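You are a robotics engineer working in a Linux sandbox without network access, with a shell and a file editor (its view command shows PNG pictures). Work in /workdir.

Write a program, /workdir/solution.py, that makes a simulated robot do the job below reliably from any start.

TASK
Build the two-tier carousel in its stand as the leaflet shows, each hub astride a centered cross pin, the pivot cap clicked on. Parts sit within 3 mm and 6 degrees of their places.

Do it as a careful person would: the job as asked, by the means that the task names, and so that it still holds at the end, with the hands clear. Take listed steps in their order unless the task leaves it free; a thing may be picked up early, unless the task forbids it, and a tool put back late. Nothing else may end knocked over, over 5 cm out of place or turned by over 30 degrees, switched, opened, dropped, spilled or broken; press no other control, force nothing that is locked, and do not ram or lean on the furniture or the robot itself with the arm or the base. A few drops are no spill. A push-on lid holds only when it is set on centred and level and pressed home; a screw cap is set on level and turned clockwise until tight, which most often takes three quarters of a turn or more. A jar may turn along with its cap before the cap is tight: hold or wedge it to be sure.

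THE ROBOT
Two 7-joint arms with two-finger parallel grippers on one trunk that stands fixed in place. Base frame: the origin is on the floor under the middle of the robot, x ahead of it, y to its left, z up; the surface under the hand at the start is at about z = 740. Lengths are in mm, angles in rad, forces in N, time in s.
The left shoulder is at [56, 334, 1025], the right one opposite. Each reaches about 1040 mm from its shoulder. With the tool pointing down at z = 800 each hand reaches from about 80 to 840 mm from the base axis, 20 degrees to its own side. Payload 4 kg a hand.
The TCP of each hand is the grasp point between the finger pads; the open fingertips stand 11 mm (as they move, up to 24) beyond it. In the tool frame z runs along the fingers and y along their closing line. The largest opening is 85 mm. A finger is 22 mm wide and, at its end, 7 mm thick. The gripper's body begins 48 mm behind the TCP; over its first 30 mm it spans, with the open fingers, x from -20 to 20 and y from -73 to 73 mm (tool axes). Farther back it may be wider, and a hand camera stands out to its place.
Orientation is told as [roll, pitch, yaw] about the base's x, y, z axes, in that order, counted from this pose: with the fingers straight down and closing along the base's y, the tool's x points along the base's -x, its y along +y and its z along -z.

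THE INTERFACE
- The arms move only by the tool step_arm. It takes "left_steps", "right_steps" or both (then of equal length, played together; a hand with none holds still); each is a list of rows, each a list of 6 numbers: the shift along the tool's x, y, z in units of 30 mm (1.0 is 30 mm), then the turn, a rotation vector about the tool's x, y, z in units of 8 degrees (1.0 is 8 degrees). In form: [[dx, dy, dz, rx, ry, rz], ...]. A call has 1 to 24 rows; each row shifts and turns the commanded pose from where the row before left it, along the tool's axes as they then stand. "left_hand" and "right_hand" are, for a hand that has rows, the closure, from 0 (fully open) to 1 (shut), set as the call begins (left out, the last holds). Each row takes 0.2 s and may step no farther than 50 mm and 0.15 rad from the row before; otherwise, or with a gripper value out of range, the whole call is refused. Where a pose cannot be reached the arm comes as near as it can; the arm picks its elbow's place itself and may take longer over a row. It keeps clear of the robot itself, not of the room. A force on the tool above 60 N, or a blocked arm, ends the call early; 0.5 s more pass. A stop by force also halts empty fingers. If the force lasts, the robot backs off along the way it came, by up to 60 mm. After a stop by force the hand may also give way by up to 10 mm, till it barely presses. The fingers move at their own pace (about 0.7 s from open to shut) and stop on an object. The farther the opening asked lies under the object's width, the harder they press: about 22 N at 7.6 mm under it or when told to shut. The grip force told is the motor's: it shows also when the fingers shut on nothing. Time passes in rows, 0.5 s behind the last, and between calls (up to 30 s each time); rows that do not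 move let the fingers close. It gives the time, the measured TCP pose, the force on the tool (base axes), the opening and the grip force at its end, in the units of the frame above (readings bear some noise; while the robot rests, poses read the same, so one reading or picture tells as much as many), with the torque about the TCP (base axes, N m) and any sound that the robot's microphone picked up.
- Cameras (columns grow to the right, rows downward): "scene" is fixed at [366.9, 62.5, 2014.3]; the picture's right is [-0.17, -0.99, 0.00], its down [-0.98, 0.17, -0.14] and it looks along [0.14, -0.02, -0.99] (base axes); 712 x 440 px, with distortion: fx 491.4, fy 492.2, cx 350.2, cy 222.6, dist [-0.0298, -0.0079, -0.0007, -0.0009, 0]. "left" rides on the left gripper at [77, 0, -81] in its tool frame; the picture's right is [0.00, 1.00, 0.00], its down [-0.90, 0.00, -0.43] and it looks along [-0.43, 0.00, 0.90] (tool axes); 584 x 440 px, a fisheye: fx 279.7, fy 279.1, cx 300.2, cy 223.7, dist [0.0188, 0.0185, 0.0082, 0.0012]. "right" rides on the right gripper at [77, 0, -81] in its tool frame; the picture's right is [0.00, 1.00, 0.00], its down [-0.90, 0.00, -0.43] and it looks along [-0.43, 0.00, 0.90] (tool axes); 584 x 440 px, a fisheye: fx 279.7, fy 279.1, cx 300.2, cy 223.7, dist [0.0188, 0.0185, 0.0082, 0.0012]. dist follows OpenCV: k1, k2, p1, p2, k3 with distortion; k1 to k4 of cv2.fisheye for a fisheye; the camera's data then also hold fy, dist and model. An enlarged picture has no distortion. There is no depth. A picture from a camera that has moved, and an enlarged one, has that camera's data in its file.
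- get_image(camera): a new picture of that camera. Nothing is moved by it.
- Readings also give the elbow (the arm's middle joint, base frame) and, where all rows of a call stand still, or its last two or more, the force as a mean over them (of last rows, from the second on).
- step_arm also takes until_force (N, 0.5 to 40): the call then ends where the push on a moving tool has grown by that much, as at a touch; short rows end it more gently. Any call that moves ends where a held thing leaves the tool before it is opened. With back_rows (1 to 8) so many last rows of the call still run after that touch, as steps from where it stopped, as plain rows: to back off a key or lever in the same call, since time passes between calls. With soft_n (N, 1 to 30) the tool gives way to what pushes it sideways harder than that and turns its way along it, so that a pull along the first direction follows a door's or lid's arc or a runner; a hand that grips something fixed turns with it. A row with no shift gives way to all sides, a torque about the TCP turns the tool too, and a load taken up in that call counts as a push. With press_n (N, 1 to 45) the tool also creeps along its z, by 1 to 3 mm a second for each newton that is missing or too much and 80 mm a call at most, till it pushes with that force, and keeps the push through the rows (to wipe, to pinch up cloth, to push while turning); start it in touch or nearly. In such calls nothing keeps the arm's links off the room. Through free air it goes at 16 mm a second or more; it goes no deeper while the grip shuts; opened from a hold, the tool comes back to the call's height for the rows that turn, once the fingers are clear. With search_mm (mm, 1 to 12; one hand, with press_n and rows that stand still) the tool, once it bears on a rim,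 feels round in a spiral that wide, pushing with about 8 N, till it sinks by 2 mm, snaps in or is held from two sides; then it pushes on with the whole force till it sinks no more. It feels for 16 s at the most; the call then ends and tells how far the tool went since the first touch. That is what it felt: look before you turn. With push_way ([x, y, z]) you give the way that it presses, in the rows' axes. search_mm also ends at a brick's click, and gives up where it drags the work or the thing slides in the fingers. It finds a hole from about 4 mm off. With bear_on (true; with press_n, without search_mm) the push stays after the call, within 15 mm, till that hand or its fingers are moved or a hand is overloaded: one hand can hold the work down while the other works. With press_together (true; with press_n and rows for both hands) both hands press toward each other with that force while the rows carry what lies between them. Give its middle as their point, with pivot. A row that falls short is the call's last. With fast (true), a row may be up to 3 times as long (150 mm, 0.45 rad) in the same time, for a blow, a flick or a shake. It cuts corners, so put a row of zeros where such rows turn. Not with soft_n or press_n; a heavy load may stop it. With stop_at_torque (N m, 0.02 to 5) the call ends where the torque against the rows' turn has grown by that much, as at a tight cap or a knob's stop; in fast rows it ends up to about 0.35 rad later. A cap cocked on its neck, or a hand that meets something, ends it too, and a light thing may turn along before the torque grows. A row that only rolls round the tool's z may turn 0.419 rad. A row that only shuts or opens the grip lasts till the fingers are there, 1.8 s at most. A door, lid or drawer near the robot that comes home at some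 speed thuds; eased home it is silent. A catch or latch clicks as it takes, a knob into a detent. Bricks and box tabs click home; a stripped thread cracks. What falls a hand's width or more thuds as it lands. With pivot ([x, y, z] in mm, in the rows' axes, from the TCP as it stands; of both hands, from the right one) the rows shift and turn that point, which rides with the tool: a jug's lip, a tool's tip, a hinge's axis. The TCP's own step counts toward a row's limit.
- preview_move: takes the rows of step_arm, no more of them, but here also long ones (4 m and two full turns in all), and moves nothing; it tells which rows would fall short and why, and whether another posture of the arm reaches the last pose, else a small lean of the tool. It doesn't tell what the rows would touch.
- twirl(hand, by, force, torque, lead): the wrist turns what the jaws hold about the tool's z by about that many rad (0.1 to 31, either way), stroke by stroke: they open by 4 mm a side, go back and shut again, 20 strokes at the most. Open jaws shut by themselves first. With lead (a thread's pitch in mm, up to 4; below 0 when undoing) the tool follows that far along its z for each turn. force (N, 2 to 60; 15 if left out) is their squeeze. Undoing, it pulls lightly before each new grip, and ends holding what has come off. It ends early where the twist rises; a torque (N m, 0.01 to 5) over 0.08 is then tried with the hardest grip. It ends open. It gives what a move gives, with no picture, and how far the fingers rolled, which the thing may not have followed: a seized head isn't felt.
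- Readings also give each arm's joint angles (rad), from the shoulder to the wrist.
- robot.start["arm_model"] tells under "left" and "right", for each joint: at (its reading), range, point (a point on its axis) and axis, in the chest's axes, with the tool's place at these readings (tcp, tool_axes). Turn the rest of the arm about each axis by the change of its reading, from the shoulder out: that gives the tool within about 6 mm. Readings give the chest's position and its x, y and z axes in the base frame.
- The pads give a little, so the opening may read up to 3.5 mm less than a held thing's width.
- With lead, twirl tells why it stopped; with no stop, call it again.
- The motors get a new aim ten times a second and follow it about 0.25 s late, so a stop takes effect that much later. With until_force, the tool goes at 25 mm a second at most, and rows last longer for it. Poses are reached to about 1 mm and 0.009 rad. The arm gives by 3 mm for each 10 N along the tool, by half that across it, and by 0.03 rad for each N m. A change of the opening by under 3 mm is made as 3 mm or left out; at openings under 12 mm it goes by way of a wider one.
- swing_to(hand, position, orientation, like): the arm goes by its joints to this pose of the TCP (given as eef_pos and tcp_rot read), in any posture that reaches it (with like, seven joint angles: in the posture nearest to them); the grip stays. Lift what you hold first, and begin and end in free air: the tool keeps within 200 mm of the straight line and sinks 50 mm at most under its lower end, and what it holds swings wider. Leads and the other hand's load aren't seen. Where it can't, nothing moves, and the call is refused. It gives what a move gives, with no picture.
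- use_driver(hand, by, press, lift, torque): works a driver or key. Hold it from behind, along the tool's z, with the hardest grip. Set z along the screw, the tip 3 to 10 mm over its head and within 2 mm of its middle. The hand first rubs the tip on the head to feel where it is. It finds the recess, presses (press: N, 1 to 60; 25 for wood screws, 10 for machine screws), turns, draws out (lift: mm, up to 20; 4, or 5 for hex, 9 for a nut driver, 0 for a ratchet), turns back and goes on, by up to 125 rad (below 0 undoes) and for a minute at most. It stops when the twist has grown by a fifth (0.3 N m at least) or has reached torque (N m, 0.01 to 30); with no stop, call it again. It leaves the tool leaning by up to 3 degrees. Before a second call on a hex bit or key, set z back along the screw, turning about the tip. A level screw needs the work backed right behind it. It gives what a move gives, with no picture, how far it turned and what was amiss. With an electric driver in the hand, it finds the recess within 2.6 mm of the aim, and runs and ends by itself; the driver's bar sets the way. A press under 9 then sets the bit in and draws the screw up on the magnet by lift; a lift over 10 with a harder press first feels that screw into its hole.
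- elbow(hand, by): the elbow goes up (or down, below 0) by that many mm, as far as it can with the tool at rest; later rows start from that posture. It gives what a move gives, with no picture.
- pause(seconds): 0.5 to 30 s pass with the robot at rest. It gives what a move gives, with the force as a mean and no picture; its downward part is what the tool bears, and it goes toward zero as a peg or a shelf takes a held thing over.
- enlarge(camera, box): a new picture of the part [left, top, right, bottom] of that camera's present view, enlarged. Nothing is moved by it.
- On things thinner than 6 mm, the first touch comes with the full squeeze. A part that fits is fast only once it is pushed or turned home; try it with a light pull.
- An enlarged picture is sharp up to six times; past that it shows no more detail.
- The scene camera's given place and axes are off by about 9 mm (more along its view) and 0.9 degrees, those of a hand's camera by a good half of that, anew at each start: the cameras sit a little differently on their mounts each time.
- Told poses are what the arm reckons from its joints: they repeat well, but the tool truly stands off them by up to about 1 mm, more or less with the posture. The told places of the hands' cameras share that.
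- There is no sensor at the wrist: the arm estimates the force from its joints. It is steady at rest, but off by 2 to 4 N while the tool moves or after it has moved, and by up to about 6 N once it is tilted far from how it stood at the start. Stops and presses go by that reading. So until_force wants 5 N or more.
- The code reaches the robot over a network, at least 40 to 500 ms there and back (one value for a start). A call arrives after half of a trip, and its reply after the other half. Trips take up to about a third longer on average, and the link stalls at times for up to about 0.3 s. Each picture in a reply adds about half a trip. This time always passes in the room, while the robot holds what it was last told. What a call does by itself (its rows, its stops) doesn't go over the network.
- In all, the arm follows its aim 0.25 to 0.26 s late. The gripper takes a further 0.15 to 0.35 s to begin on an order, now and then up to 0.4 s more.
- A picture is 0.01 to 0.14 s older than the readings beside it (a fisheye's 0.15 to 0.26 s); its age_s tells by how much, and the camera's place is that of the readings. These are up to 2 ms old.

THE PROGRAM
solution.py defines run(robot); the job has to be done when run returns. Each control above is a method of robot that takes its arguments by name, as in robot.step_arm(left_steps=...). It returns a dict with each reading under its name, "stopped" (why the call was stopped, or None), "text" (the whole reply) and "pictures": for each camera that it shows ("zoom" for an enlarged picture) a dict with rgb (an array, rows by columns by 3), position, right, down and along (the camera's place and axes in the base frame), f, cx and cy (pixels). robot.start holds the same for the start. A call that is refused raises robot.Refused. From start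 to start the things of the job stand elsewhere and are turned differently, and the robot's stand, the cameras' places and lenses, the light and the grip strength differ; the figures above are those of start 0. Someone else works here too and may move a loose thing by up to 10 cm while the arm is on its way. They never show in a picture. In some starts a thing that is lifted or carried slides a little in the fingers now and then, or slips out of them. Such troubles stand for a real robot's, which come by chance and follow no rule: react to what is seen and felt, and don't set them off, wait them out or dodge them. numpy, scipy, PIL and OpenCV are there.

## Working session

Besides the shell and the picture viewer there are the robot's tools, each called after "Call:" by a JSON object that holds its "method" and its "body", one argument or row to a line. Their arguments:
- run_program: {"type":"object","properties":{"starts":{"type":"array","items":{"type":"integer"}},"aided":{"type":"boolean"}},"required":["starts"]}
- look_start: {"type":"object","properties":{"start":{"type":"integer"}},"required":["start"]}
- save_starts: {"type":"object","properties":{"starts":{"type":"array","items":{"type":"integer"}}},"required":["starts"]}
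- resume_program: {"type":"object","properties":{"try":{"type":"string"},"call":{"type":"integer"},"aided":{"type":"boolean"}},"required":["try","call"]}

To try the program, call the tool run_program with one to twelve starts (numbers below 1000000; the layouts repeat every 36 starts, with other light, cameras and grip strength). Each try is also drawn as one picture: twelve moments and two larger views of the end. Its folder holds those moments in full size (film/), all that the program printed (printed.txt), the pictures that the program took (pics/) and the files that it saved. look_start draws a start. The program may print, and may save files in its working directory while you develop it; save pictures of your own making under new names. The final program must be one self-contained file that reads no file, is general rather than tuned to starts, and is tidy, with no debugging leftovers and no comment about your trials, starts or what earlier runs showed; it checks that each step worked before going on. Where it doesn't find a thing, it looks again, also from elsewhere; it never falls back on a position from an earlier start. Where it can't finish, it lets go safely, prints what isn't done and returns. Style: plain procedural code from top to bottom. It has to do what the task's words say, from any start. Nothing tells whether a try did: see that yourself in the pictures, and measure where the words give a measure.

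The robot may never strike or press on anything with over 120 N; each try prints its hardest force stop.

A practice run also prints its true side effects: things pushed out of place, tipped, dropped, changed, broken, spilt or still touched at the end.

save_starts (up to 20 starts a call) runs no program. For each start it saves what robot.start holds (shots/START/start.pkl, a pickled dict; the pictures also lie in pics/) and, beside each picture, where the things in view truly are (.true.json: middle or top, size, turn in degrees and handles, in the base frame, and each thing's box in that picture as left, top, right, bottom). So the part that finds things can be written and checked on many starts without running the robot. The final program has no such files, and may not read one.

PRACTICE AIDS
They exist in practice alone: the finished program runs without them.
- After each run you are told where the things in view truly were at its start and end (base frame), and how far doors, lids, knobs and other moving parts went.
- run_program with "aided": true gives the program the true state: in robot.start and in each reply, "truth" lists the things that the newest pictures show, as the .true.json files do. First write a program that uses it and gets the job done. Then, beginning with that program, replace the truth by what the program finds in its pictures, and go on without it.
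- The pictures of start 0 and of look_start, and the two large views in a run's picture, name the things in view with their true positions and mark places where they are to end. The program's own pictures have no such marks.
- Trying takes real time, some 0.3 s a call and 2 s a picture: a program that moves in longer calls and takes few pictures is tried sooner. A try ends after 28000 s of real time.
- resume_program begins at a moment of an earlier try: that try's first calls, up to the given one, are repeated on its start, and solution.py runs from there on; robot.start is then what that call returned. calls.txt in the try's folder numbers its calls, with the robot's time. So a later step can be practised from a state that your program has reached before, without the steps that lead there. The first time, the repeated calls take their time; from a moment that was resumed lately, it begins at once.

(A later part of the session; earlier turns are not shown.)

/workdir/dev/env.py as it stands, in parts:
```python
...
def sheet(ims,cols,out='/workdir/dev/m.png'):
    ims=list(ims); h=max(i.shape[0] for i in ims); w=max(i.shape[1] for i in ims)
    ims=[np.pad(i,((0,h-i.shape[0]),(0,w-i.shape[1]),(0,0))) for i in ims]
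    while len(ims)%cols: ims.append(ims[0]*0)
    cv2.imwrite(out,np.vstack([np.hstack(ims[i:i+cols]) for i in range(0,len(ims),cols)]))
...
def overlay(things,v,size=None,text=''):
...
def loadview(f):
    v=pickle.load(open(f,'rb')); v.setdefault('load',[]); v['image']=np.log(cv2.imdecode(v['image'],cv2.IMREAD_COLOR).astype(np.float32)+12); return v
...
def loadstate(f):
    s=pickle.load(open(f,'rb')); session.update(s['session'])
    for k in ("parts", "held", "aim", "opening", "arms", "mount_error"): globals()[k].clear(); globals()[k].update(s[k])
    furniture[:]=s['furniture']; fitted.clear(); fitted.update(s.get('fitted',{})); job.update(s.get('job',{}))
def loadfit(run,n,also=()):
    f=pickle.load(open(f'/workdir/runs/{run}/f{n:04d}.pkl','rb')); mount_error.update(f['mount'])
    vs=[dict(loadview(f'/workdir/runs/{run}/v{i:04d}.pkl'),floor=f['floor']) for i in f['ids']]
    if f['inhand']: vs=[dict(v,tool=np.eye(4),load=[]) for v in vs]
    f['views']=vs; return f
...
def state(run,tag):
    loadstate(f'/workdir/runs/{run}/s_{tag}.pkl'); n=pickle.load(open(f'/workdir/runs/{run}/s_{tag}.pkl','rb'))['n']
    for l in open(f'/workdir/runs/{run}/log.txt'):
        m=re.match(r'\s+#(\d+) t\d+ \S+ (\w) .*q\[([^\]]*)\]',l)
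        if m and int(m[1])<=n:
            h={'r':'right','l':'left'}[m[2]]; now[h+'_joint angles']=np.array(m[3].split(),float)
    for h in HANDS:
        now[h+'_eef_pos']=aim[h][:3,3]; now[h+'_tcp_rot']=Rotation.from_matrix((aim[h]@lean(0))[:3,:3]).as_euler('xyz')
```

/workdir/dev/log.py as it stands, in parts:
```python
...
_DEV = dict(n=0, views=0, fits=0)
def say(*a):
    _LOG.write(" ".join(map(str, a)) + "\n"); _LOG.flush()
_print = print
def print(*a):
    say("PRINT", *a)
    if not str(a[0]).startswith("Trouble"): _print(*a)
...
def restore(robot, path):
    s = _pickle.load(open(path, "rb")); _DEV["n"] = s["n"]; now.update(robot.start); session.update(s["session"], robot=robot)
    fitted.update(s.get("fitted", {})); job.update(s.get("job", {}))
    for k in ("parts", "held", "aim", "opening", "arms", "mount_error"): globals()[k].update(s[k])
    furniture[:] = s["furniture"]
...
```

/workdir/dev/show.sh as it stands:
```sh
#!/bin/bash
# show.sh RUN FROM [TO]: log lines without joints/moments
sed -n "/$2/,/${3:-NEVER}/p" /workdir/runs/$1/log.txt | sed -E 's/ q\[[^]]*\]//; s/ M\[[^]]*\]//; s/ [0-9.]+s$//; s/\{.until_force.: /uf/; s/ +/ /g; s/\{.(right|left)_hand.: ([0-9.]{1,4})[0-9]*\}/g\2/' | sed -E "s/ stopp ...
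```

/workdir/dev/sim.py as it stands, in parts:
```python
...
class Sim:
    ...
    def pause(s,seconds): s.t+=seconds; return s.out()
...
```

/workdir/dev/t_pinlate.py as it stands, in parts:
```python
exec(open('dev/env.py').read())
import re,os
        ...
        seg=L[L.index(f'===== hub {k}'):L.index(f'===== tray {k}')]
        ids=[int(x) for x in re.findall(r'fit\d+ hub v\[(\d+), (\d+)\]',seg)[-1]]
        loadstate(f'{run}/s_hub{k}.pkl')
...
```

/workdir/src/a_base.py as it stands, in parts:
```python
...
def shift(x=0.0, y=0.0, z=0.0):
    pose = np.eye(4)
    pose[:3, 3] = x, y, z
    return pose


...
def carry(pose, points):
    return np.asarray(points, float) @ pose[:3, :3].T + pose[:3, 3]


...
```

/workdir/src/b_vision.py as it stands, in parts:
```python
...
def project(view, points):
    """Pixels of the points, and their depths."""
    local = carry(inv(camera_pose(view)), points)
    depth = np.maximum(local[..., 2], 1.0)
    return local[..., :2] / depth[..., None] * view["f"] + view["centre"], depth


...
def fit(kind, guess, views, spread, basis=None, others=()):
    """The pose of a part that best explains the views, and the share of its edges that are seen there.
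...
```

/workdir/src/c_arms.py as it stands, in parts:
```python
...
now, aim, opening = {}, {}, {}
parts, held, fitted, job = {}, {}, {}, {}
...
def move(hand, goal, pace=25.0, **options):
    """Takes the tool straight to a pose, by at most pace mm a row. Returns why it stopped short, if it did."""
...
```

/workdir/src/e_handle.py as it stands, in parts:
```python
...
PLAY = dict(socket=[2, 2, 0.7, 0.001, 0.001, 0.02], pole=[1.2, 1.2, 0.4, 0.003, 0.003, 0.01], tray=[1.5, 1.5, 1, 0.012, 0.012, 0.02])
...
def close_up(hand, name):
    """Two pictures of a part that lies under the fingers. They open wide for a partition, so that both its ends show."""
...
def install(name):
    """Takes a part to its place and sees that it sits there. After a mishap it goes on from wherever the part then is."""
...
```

```bash
cd /workdir; python3 - <<'E'
exec(open('dev/env.py').read())
import re
run='runs/027_start40'; L=open(run+'/log.txt',errors='ignore').read()
seg=L[L.index('===== hub 2'):L.index('===== tray 2')]
ids=[int(x) for x in re.findall(r'fit\d+ hub v\[(\d+), (\d+)\]',seg)[-1]]
ims=[]
for tag,ii in (('pin2',(681,684)),('hub2',ids)):
    loadstate(f'{run}/s_{tag}.pkl')
    for i in ii:
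        v=loadview(f'{run}/v{i:04d}.pkl'); ims.append(overlay([('pin',parts['pin 2'],[('pole',parts['pole'])]+([('hub',parts['hub 2'])] if tag=='hub2' else [])),('pole',parts['pole'],[])],v,600,str(i)))
sheet(ims,2)
E
dev/show.sh 027_start40 "===== hub 2" "===== tray 2" | cut -c1-130 | tail -42 | grep -v INHAND
```

```text
>> present right
 REFUSED swing_to it found no way there; nothing moved
 #707 t965 swing r n0 p[733.7, -124.6, 1101.5] F[-2.7, 1.0, 0.8] w29.9 
 #708 t968 swing r n0 p[588.0, 9.5, 1265.0] F[-1.3, 2.3, 1.9] w29.9 
 #709 t969 swing r n0 p[498.1, -86.9, 1138.5] F[-1.9, 1.5, 1.6] w29.9 
>> feed right
 #710 t970 step_ r n1 uf10} p[498.2, -86.8, 1136.4] F[-0.9, 0.9, 2.6] w29.9 
 #711 t971 step_ r n2 p[491.6, -57.1, 1136.1] F[-2.2, 1.3, 2.4] w29.9 
 #714 t973 step_ r n3 p[504.2, -116.7, 1136.0] F[-0.9, 1.7, 1.3] w29.9 
 fit174 pole v[713, 716] s=0.50 d=[ 0.29 -0.08 0.27 0.01 0.02 0. ] [504.82 -86.23 795.46] rpy [-0.12 0.02 11.81]
 #717 t976 step_ r n2 p[498.6, -86.2, 1128.8] F[-3.8, 1.4, 1.1] w29.9 
>> enter right 103.4
 #718 t977 step_ r n3 uf8} p[498.9, -86.5, 1118.6] F[-3.4, 2.0, 1.7] w29.9 
 #720 t980 step_ r n7 uf7} p[498.9, -86.5, 1110.5] F[-0.5, 1.6, 2.9] w29.9 
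 fit176 pole v[722] s=0.59 d=[ 0. 0.23 -0. -0.02 0. 0. ] [504.77 -86.01 795.46] rpy [-0.14 0.02 11.81]
 #723 t985 step_ r n15 uf10} p[498.9, -86.5, 1038.3] F[-2.2, 1.6, 1.7] w29.9 
 fit178 pole v[725] s=0.47 d=[ 0.03 0.05 -0. 0. 0. 0. ] [504.79 -85.95 795.46] rpy [-0.14 0.02 11.81]
 #726 t987 step_ r n1 p[498.5, -86.5, 1030.3] F[-1.6, 0.3, -0.2] w29.9 
>> enter right 6.4
 #727 t988 step_ r n3 uf8} p[499.0, -86.5, 1021.1] F[-1.1, 0.6, 1.4] w29.9 
 #729 t990 step_ r n1 p[498.4, -87.4, 1022.0] F[-2.5, 1.3, 2.2] w29.9 
 #731 t993 step_ r n7 uf7} p[497.9, -87.1, 1014.2] F[-1.7, 1.7, 2.2] w29.9 
 fit180 pole v[733] s=0.53 d=[ 0.03 -0.02 -0. 0. 0. 0. ] [504.82 -85.97 795.46] rpy [-0.14 0.03 11.81]
 #734 t996 step_ r n1 uf7} p[498.0, -87.0, 1013.6] F[-0.8, 1.1, 1.6] w29.9 
 fit182 pole v[736] s=0.61 d=[ 0.03 0.04 -0. -0. 0. 0. ] [504.84 -85.93 795.46] rpy [-0.14 0.03 11.81]
 #737 t998 step_ r n1 g0.41 p[497.9, -87.1, 1013.5] F[-1.0, 1.3, 0.8] w50.4 
>> misfit right hub 2
 #738 t1001 step_ r n11 uf10} p[464.5, -94.4, 1050.2] F[-1.4, 1.6, 0.8] w50.4 
 #739 t1002 step_ r n2 p[458.0, -65.0, 1050.0] F[-1.1, 1.0, 2.2] w50.4 
 #742 t1004 step_ r n3 p[470.5, -123.9, 1049.7] F[-2.1, 0.6, 0.6] w50.4 
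 #745 t1007 step_ r n2 p[463.9, -93.9, 1049.6] F[0.2, -0.3, 1.5] w50.4 
 fit183 pole v[741, 744] s=0.51 d=[-0.18 -0.13 -0. 0.01 -0.01 0. ] [504.69 -86.09 795.46] rpy [-0.13 0.01 11.82]
 fit184 hub v[741, 744] s=0.67 d=[ 0.19 -0.02 -0.5 -0.18 -0.01 -0.08] [504.66 -85.42 970.6 ] rpy [-0.14 -0.09 11.7 ]
 fit185 hub v[741, 744] s=0.67 d=[ 0.09 0.24 -6.88 -0.06 -0.12 -0.17] [504.7 -85.44 970.58] rpy [-0.19 -0.11 11.65]
RESULT hub 2 0.13 [ 0.06 0.26 -0.46 -0.01 -0.11 -0.11]
SNAPSHOT hub2 call 745
===== tray 2
```

View /workdir/dev/m.png

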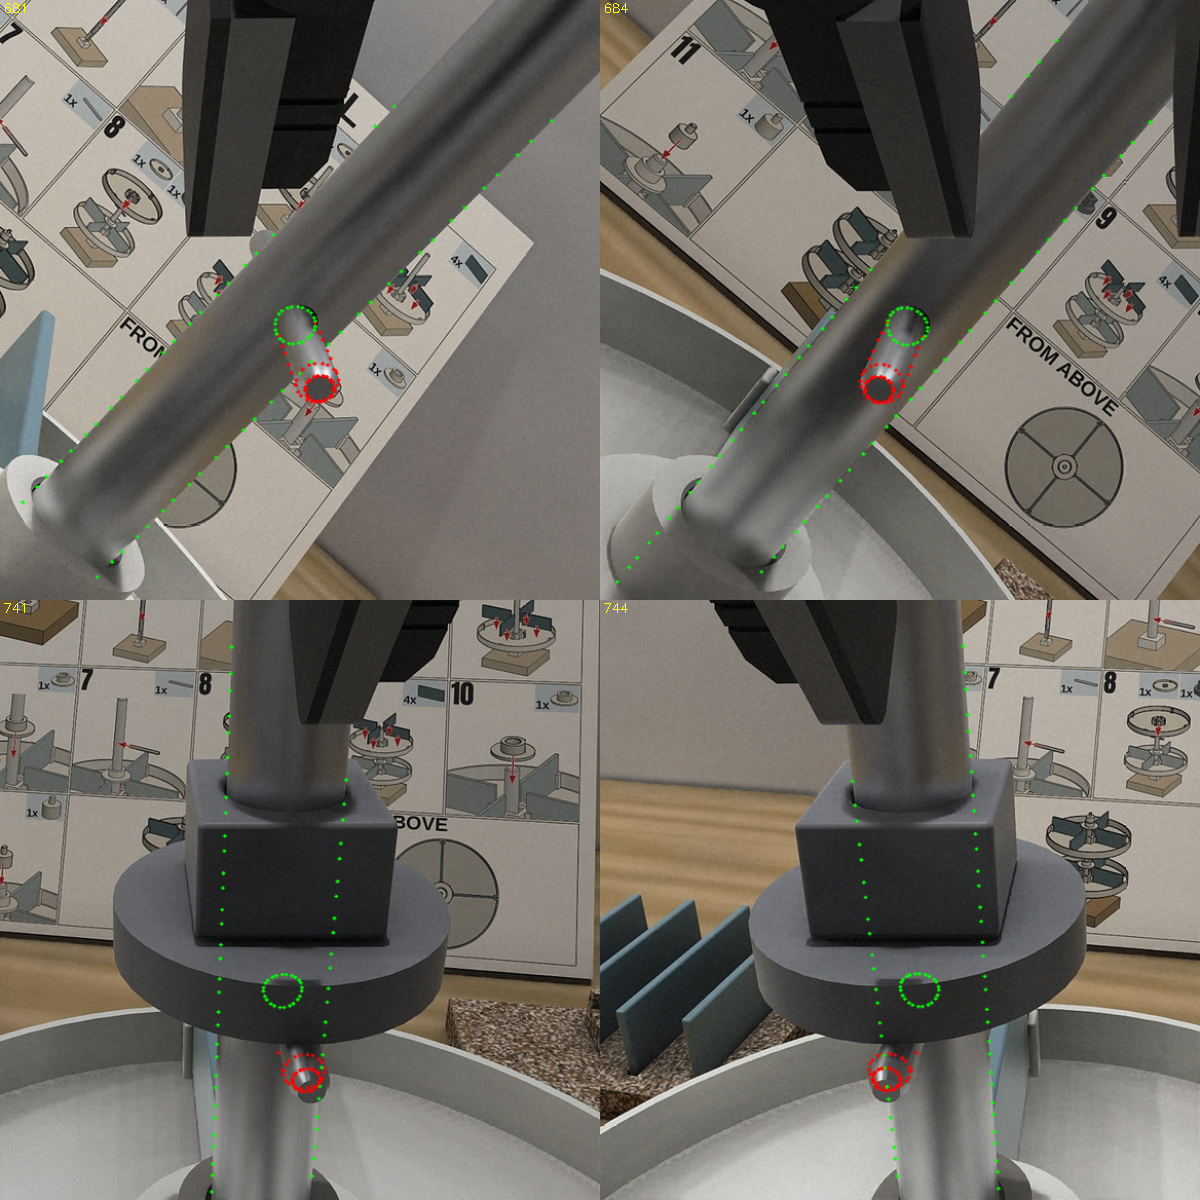

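```bash
cd /workdir; python3 - <<'E'
exec(open('dev/env.py').read())
run='runs/027_start40'
loadstate(f'{run}/s_hub2.pkl')
ims=[]
for i in (713,716,722,725,733,736):
    v=loadview(f'{run}/v{i:04d}.pkl')
    c=project(v,carry(parts['pin 2'],[(0,0,-33),(0,0,33)]))[0]; print(i,c.round(),v['image'].shape)
    ims.append(overlay([('pin',parts['pin 2'],[('pole',parts['pole'])])],dict(v,load=[]),450,str(i)))
sheet(ims,3)
E
```

```text
713 [[ 341. -217.]
 [ 375.   29.]] (584, 584, 3)
716 [[ 239. -213.]
 [ 196.   31.]] (584, 584, 3)
722 [[ 287. -168.]
 [ 283.   78.]] (584, 584, 3)
725 [[290.  97.]
 [283. 286.]] (584, 584, 3)
733 [[296. 225.]
 [287. 376.]] (584, 584, 3)
736 [[295. 227.]
 [287. 377.]] (584, 584, 3)
```

View /workdir/dev/m.png

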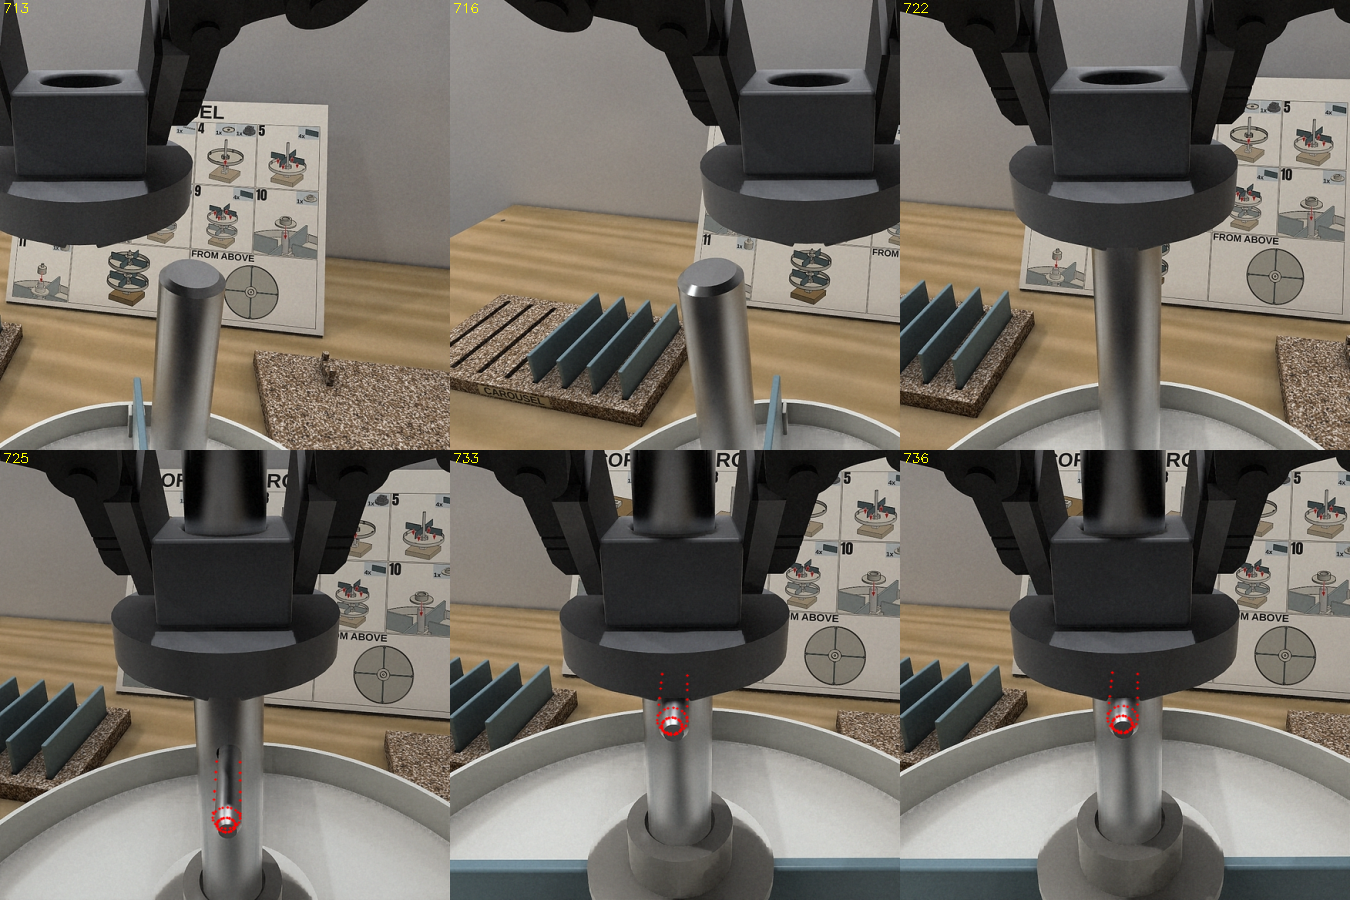

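```bash
cd /workdir; cat dev/build.py; cat dev/log.py; cat > dev/r_pin.py <<'E'
def run(robot):
    restore(robot, "/workdir/runs/027_start40/s_pin2.pkl")
    def truth(tag):
        r = robot.get_image(camera="right")
        _print(tag, [(t.get("name"), t.get("middle")) for t in r["truth"] if "pin" in str(t.get("name")) or "pole" in str(t.get("name"))] or str(r["truth"])[:600])
    truth("start")
    hand, name = "right", "pin 2"
    home = aim[hand]
    for up in (0, 30, 60):
        move(hand, home @ shift(x=-up))
        vs = close_up(hand, name)
        p, s = fit("pole", parts["pole"], vs, PLAY["pole"])
        res = [fit("pin", parts[name] @ shift(z=d), vs, [1, 1, 1.5, 0.012, 0.012, 0.015], None, [("pole", p)]) for d in (-3, 0, 3)]
        _print(up, p[:3, 3].round(2), [(q[:3, 3].round(2), round(s, 2)) for q, s in res])
    move(hand, home)
    robot.pause(seconds=30); robot.pause(seconds=30)
    truth("later")
E
python3 dev/build.py dev/r_pin.py
```

```text
"""build.py [devscript]: concatenates src/*.py (+ dev logging + a dev script) into solution.py"""
import sys,glob
s="\n\n".join(open(f).read().rstrip("\n")+"\n" for f in sorted(glob.glob('/workdir/src/*.py')))
if len(sys.argv)>1:
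    s+="\n\n"+open('/workdir/dev/log.py').read()
    for f in sys.argv[1:]:
        if f!='log': s+="\n\n"+open(f).read()
open('/workdir/solution.py','w').write(s)
compile(s,'solution.py','exec')
import pickle as _pickle, time as _time
np.set_printoptions(suppress=True, precision=2, linewidth=170)
_LOG = open("log.txt", "a")
_DEV = dict(n=0, views=0, fits=0)
def say(*a):
    _LOG.write(" ".join(map(str, a)) + "\n"); _LOG.flush()
_print = print
def print(*a):
    say("PRINT", *a)
    if not str(a[0]).startswith("Trouble"): _print(*a)
def desc(T):
    return f"{np.round(T[:3,3],2)} rpy {np.round(Rotation.from_matrix(T[:3,:3]).as_euler('xyz',degrees=True),2)}"
_call = call
def call(control, **a):
    try: r = _call(control, **a)
    except session["robot"].Refused as e:
        say("  REFUSED", control, e); _DEV["n"] += 1; raise
    except Slip as e:
        _DEV["n"] += 1; say(f"  #{_DEV['n']} t{now['time']:.0f} SLIP in {control}", e, desc(parts[str(e).split(" slipped")[0][4:]]), now["text"].splitlines()[-1][:150]); raise
    _DEV["n"] += 1
    if control == "swing_to" and np.abs(joints(a["hand"]) - a["like"]).max() > 0.3: say("  POSTURE DIFFERS", np.array(a["like"]))
    h = a.get("hand") or a.get("camera") or ("left" if "left_steps" in a else "right" if "right_steps" in a else _DEV.get("h", "right")); _DEV["h"] = h
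    o = {k: v for k, v in a.items() if k not in ("hand", "camera", "position", "orientation", "like", h + "_steps", "seconds")}
    if control == "pause": say(f"  #{_DEV['n']} pause miss", gap(aim[h], tool(h)) * [1,1,1,57.3,57.3,57.3], "F", now[h+'_force'])
    elif control != "enlarge":
        say(f"  #{_DEV['n']} t{now['time']:.0f} {control[:5]} {h[0]} n{len(a.get(h + '_steps', []))} {o or ''} p{now[h+'_eef_pos']} F{now[h+'_force']} M{now[h+'_moment']} w{now[h+'_width']} q{np.round(joints(h),2)}", r or "", now.get("sound", "") or "")
        pass
    extra = [l for l in now["text"].splitlines() if not l.startswith(("left_", "right_", "chest", "time", "stopped in row", "left joints", "right joints"))]
    if extra and control not in ("enlarge", "get_image"): say("     text:", " | ".join(extra))
    return r
def pack(v):
    return dict(v, image=cv2.imencode(".png", np.round(np.exp(v["image"]) - 12).astype(np.uint8))[1])
_look = look
def look(*a, **k):
    v = _look(*a, **k); v["id"] = _DEV["n"]
    _pickle.dump(pack(v), open(f"v{v['id']:04d}.pkl", "wb"))
    return v
def snapshot(tag):
    _pickle.dump(dict(n=_DEV["n"], parts=parts, held=held, fitted=fitted, job=job, aim=aim, opening=opening, arms=arms, furniture=furniture, mount_error=mount_error,
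                      session={k: v for k, v in session.items() if k != "robot"}), open(f"s_{tag}.pkl", "wb"))
    say("SNAPSHOT", tag, "call", _DEV["n"])
def restore(robot, path):
    s = _pickle.load(open(path, "rb")); _DEV["n"] = s["n"]; now.update(robot.start); session.update(s["session"], robot=robot)
    fitted.update(s.get("fitted", {})); job.update(s.get("job", {}))
    for k in ("parts", "held", "aim", "opening", "arms", "mount_error"): globals()[k].update(s[k])
    furniture[:] = s["furniture"]
_fit = refit
def refit(kind, guess, views, spread, basis=None, others=()):
    t = _time.time(); pose, support = _fit(kind, guess, views, spread, basis, others)
    if _DEV.get("fitlog", True):
        _DEV["fits"] += 1; ids = [v.get("id") for v in views]; inhand = np.allclose(views[0]["tool"], np.eye(4))
        b = guess if basis is None else basis
        say(f"   fit{_DEV['fits']} {kind}{' INHAND' if inhand else ''} v{ids} s={support:.2f} d={np.round(gap(b, pose @ inv(guess) @ b) * [1,1,1,57.3,57.3,57.3], 2)} {desc(pose)} {_time.time()-t:.1f}s")
        _pickle.dump(dict(kind=kind, guess=guess, pose=pose, ids=ids, spread=spread, basis=basis, others=others, inhand=inhand, support=support, floor=views[0]["floor"], mount=dict(mount_error)), open(f"f{_DEV['fits']:04d}.pkl", "wb"))
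    return pose, support
_survey = survey
def survey():
    _DEV["fitlog"] = False; t = _time.time(); _survey(); _DEV["fitlog"] = True
    say("survey took", round(_time.time() - t), "mount", {h: np.round(m * [1,1,1,57.3,57.3,57.3], 2) for h, m in mount_error.items()})
    for n, p in parts.items(): say("   ", n, desc(p))
    snapshot("survey")

def _traced(f):
    def g(*a, **k):
        say(">>", f.__name__, *[x for x in a if isinstance(x, (str, float))])
        try: r = f(*a, **k)
        except Trouble as e:
            if not hasattr(e, "told"): say("TROUBLE in", f.__name__, e); e.told = 1; _DEV["tr"] = _DEV.get("tr", 0) + 1; snapshot("trouble%d" % _DEV["tr"])
            raise
        if f.__name__ == "misfit": say("RESULT", a[1], round(r, 2), gap(seat_of(a[1]), parts[a[1]]) * [1, 1, 1, 57.3, 57.3, 57.3])
        if f.__name__ == "refind": say("REFOUND", a[0], desc(parts[a[0]]))
        if f.__name__ == "fetch": snapshot(a[0].replace(" ", "") + "_held")
        return r
    return g
for _n in "hover search fetch present enter feed misfit regrasp withdraw put_back refind refind_stand witness recover press_cap".split(): globals()[_n] = _traced(globals()[_n])
_install = install
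def install(name):
    say("=====", name); _install(name); snapshot(name.replace(" ", ""))
_sightings = sightings
def sightings(kinds, resting, *a):
    r = _sightings(kinds, resting, *a)
    say("  sightings", kinds, round(resting[2, 3]), [(np.round(f[kinds[0]][0][:2, 3]).tolist(), round(clearness(f), 2)) for f in r]); return r
_trace = trace
def trace(name, views):
    r = _trace(name, views); say("  trace", r, desc(parts[name])); return r
```

Call:
{"method": "resume_program", "body": {
  "try": "027_start40",
  "call": 685,
  "aided": true
}}

```text
start 40: the program ran to its end; ended at 1017 s after 29 calls; force stops 0; side effects: none; picture: runs/028_start40/film.png
truly, at the start (base frame, mm): carousel stand middle [505.0, -86.0, 768.0], turned 102.0 degrees; carousel pole middle [827.0, -340.0, 781.0], turned 3.0 degrees; cross pin middle [726.0, -523.0, 775.0], turned -87.0 degrees; tray hub middle [737.0, -227.0, 778.0], turned -87.0 degrees; carousel tray middle [495.0, 320.0, 753.0], turned -174.0 degrees; tray partition middle [765.0, 386.0, 771.0], turned 0.0 degrees; tray partition middle [765.0, 350.0, 771.0], turned 0.0 degrees; tray partition middle [765.0, 314.0, 771.0], turned 0.0 degrees; tray partition middle [765.0, 278.0, 771.0], turned 0.0 degrees; retaining collar middle [744.0, -374.0, 769.0], turned -87.0 degrees; cross pin middle [766.0, -521.0, 775.0], turned -87.0 degrees; tray hub middle [740.0, -300.0, 778.0], turned -87.0 degrees; carousel tray middle [493.0, -420.0, 753.0], turned 160.0 degrees; tray partition middle [765.0, 242.0, 771.0], turned 0.0 degrees; tray partition middle [765.0, 206.0, 771.0], turned 0.0 degrees; tray partition middle [765.0, 170.0, 771.0], turned 0.0 degrees
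truly, at the end (base frame, mm): carousel stand middle [505.0, -86.0, 768.0], turned 102.0 degrees; carousel pole middle [505.0, -86.0, 913.0], turned 12.0 degrees; cross pin middle [506.0, -86.0, 835.0], turned 11.0 degrees; tray hub middle [505.0, -86.0, 849.0], turned -78.0 degrees; carousel tray middle [505.0, -85.0, 860.0], turned -168.0 degrees; tray partition middle [428.0, -101.0, 876.0], turned 12.0 degrees; tray partition middle [582.0, -69.0, 876.0], turned 12.0 degrees; tray partition middle [521.0, -163.0, 877.0], turned -78.0 degrees; tray partition middle [489.0, -8.0, 876.0], turned -79.0 degrees; retaining collar middle [505.0, -86.0, 910.0], turned -40.0 degrees; cross pin middle [504.0, -86.0, 975.0], turned 12.0 degrees; tray hub middle [740.0, -300.0, 778.0], turned -87.0 degrees; carousel tray middle [493.0, -420.0, 753.0], turned 160.0 degrees; tray partition middle [765.0, 242.0, 771.0], turned 0.0 degrees; tray partition middle [765.0, 206.0, 771.0], turned 0.0 degrees; tray partition middle [765.0, 170.0, 771.0], turned 0.0 degrees
start [('carousel pole', None), ('cross pin', None), ('cross pin', None)]
0 [505.31 -86.22 795.42] [(array([504.15, -85.6 , 974.52]), 0.66), (array([504.52, -85.57, 974.4 ]), 0.67), (array([504.87, -85.56, 974.3 ]), 0.67)]
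30 [504.87 -86.11 795.24] [(array([503.83, -85.39, 974.48]), 0.68), (array([504.08, -85.44, 974.39]), 0.69), (array([504.32, -85.47, 974.31]), 0.68)]
60 [505.09 -86.21 795.16] [(array([504.28, -85.54, 974.47]), 0.66), (array([504.47, -85.61, 974.37]), 0.67), (array([504.67, -85.67, 974.26]), 0.66)]
later [('carousel pole', None), ('cross pin', None), ('cross pin', None)]
```

```bash
cd /workdir; cat > dev/r_pin.py <<'E'
def run(robot):
    global call
    restore(robot, "/workdir/runs/027_start40/s_pin2.pkl")
    c = call; last = {}
    def call(control, **a):
        r = c(control, **a)
        if control != "enlarge":
            t = robot.get_image(camera="scene").get("truth", [])
            t = [x for x in t if "pin" in str(x.get("name")) or "pole" in str(x.get("name"))]
            s = str([{k: v for k, v in x.items() if "midd" in k or "cent" in k or "pos" in k} for x in t])
            if s != last.get("s"): say("TRUTH", _DEV["n"], s if "s" in last else str(t)); last["s"] = s
        return r
    install("hub 2")
E
python3 dev/build.py dev/r_pin.py
```

```text
(no output)
```

Call:
{"method": "resume_program", "body": {
  "try": "027_start40",
  "call": 685,
  "aided": true
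}}

```text
start 40: the program ran to its end; ended at 1013 s after 107 calls; force stops 0; side effects: none; picture: runs/029_start40/film.png
truly, at the start (base frame, mm): carousel stand middle [505.0, -86.0, 768.0], turned 102.0 degrees; carousel pole middle [827.0, -340.0, 781.0], turned 3.0 degrees; cross pin middle [726.0, -523.0, 775.0], turned -87.0 degrees; tray hub middle [737.0, -227.0, 778.0], turned -87.0 degrees; carousel tray middle [495.0, 320.0, 753.0], turned -174.0 degrees; tray partition middle [765.0, 386.0, 771.0], turned 0.0 degrees; tray partition middle [765.0, 350.0, 771.0], turned 0.0 degrees; tray partition middle [765.0, 314.0, 771.0], turned 0.0 degrees; tray partition middle [765.0, 278.0, 771.0], turned 0.0 degrees; retaining collar middle [744.0, -374.0, 769.0], turned -87.0 degrees; cross pin middle [766.0, -521.0, 775.0], turned -87.0 degrees; tray hub middle [740.0, -300.0, 778.0], turned -87.0 degrees; carousel tray middle [493.0, -420.0, 753.0], turned 160.0 degrees; tray partition middle [765.0, 242.0, 771.0], turned 0.0 degrees; tray partition middle [765.0, 206.0, 771.0], turned 0.0 degrees; tray partition middle [765.0, 170.0, 771.0], turned 0.0 degrees
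truly, at the end (base frame, mm): carousel stand middle [505.0, -86.0, 768.0], turned 102.0 degrees; carousel pole middle [505.0, -86.0, 913.0], turned 12.0 degrees; tray hub middle [505.0, -86.0, 849.0], turned -78.0 degrees; carousel tray middle [505.0, -85.0, 860.0], turned -168.0 degrees; tray partition middle [428.0, -101.0, 876.0], turned 12.0 degrees; tray partition middle [582.0, -69.0, 876.0], turned 12.0 degrees; tray partition middle [521.0, -163.0, 877.0], turned -78.0 degrees; tray partition middle [489.0, -8.0, 876.0], turned -78.0 degrees; retaining collar middle [505.0, -86.0, 910.0], turned -40.0 degrees; cross pin middle [504.0, -86.0, 975.0], turned 12.0 degrees; tray hub middle [504.0, -86.0, 990.0], turned -78.0 degrees; carousel tray middle [493.0, -420.0, 753.0], turned 160.0 degrees; tray partition middle [765.0, 242.0, 771.0], turned 0.0 degrees; tray partition middle [765.0, 206.0, 771.0], turned 0.0 degrees; tray partition middle [765.0, 170.0, 771.0], turned 0.0 degrees; tray partition middle [765.0, 134.0, 771.0], turned 0.0 degrees
```

```bash
cd /workdir; grep -a -B1 TRUTH runs/029_start40/log.txt | cut -c1-420
```

```text
  #686 t934 step_ r n1 {'right_hand': 0.4117647058823529} p[428.8, -63.3, 1015.3] F[-1.1, 1.9, 3.0] M[0.16, 0.18, 0.12] w49.9 q[1.25 0.42 0.04 1.93 1.07 1.19 1.78]  
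TRUTH 686 [{'name': 'carousel pole', 'centre': [505.0, -86.0, 913.0], 'size': [19.0, 19.0, 323.0], 'yaw': 12.0, 'tilt': 0, 'foot_top_z': [752.0, 1075.0]}, {'name': 'cross pin', 'centre': [504.0, -86.0, 975.0], 'size': [66.0, 6.0, 6.0], 'yaw': 12.0, 'tilt': 45, 'foot_top_z': [970.0, 979.0]}]
--
  #723 t989 step_ r n15 {'until_force': 10} p[498.1, -88.0, 1037.9] F[0.0, 1.9, 2.2] M[0.0, 0.07, 0.09] w29.9 q[0.81 0.11 0.13 2.04 0.76 0.44 2.05]  
TRUTH 723 [{'centre': [505.0, -86.0, 914.0]}, {'centre': [504.0, -86.0, 975.0]}]
--
  #726 t991 step_ r n1  p[497.5, -87.4, 1029.9] F[0.8, 1.5, 1.5] M[0.07, 0.16, 0.03] w29.9 q[0.82 0.12 0.14 2.06 0.8  0.42 2.  ]  
TRUTH 726 [{'centre': [504.0, -86.0, 914.0]}, {'centre': [504.0, -86.0, 975.0]}]
--
  #727 t992 step_ r n3 {'until_force': 8} p[498.4, -88.0, 1020.2] F[-1.2, 0.9, 2.2] M[0.14, 0.12, 0.06] w29.9 q[0.83 0.14 0.15 2.08 0.84 0.39 1.96]  
TRUTH 727 [{'centre': [505.0, -86.0, 914.0]}, {'centre': [504.0, -86.0, 975.0]}]
  #728 pause miss [ 0.66 -0.27  1.25 -0.06  0.29  0.3 ] F [-1.1, 0.8, 2.0]
TRUTH 728 [{'centre': [505.0, -86.0, 913.0]}, {'centre': [504.0, -86.0, 975.0]}]
  #729 t995 step_ r n1  p[497.6, -87.3, 1021.3] F[-0.8, 1.8, 1.8] M[0.02, 0.11, -0.04] w29.9 q[0.83 0.14 0.15 2.07 0.84 0.4  1.96]  
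TRUTH 729 [{'centre': [505.0, -86.0, 914.0]}, {'centre': [504.0, -86.0, 975.0]}]
  #730 pause miss [ 0.59  0.28  0.11 -0.06  0.29  0.3 ] F [-0.9, 1.8, 1.9]
TRUTH 730 [{'centre': [504.0, -86.0, 914.0]}, {'centre': [504.0, -86.0, 975.0]}]
  #731 t998 step_ r n7 {'until_force': 7} p[497.4, -88.0, 1012.9] F[-1.0, 2.4, 1.1] M[-0.06, -0.06, -0.1] w29.9 q[0.86 0.15 0.18 2.1  0.92 0.37 1.87]  
TRUTH 731 [{'centre': [504.0, -87.0, 914.0]}, {'centre': [504.0, -86.0, 975.0]}]
  #732 pause miss [ 0.98 -0.46  0.17  0.12 -0.11  0.04] F [-1.1, 2.5, 0.9]
TRUTH 732 [{'centre': [505.0, -87.0, 914.0]}, {'centre': [504.0, -87.0, 975.0]}]
--
  #737 t1004 step_ r n1 {'right_hand': 0.4117647058823529} p[497.5, -88.2, 1012.9] F[-1.2, 2.2, 0.9] M[-0.08, -0.03, -0.11] w50.4 q[0.85 0.15 0.17 2.1  0.92 0.37 1.87]  
TRUTH 737 [{'centre': [505.0, -86.0, 913.0]}, {'centre': [504.0, -86.0, 975.0]}]
```

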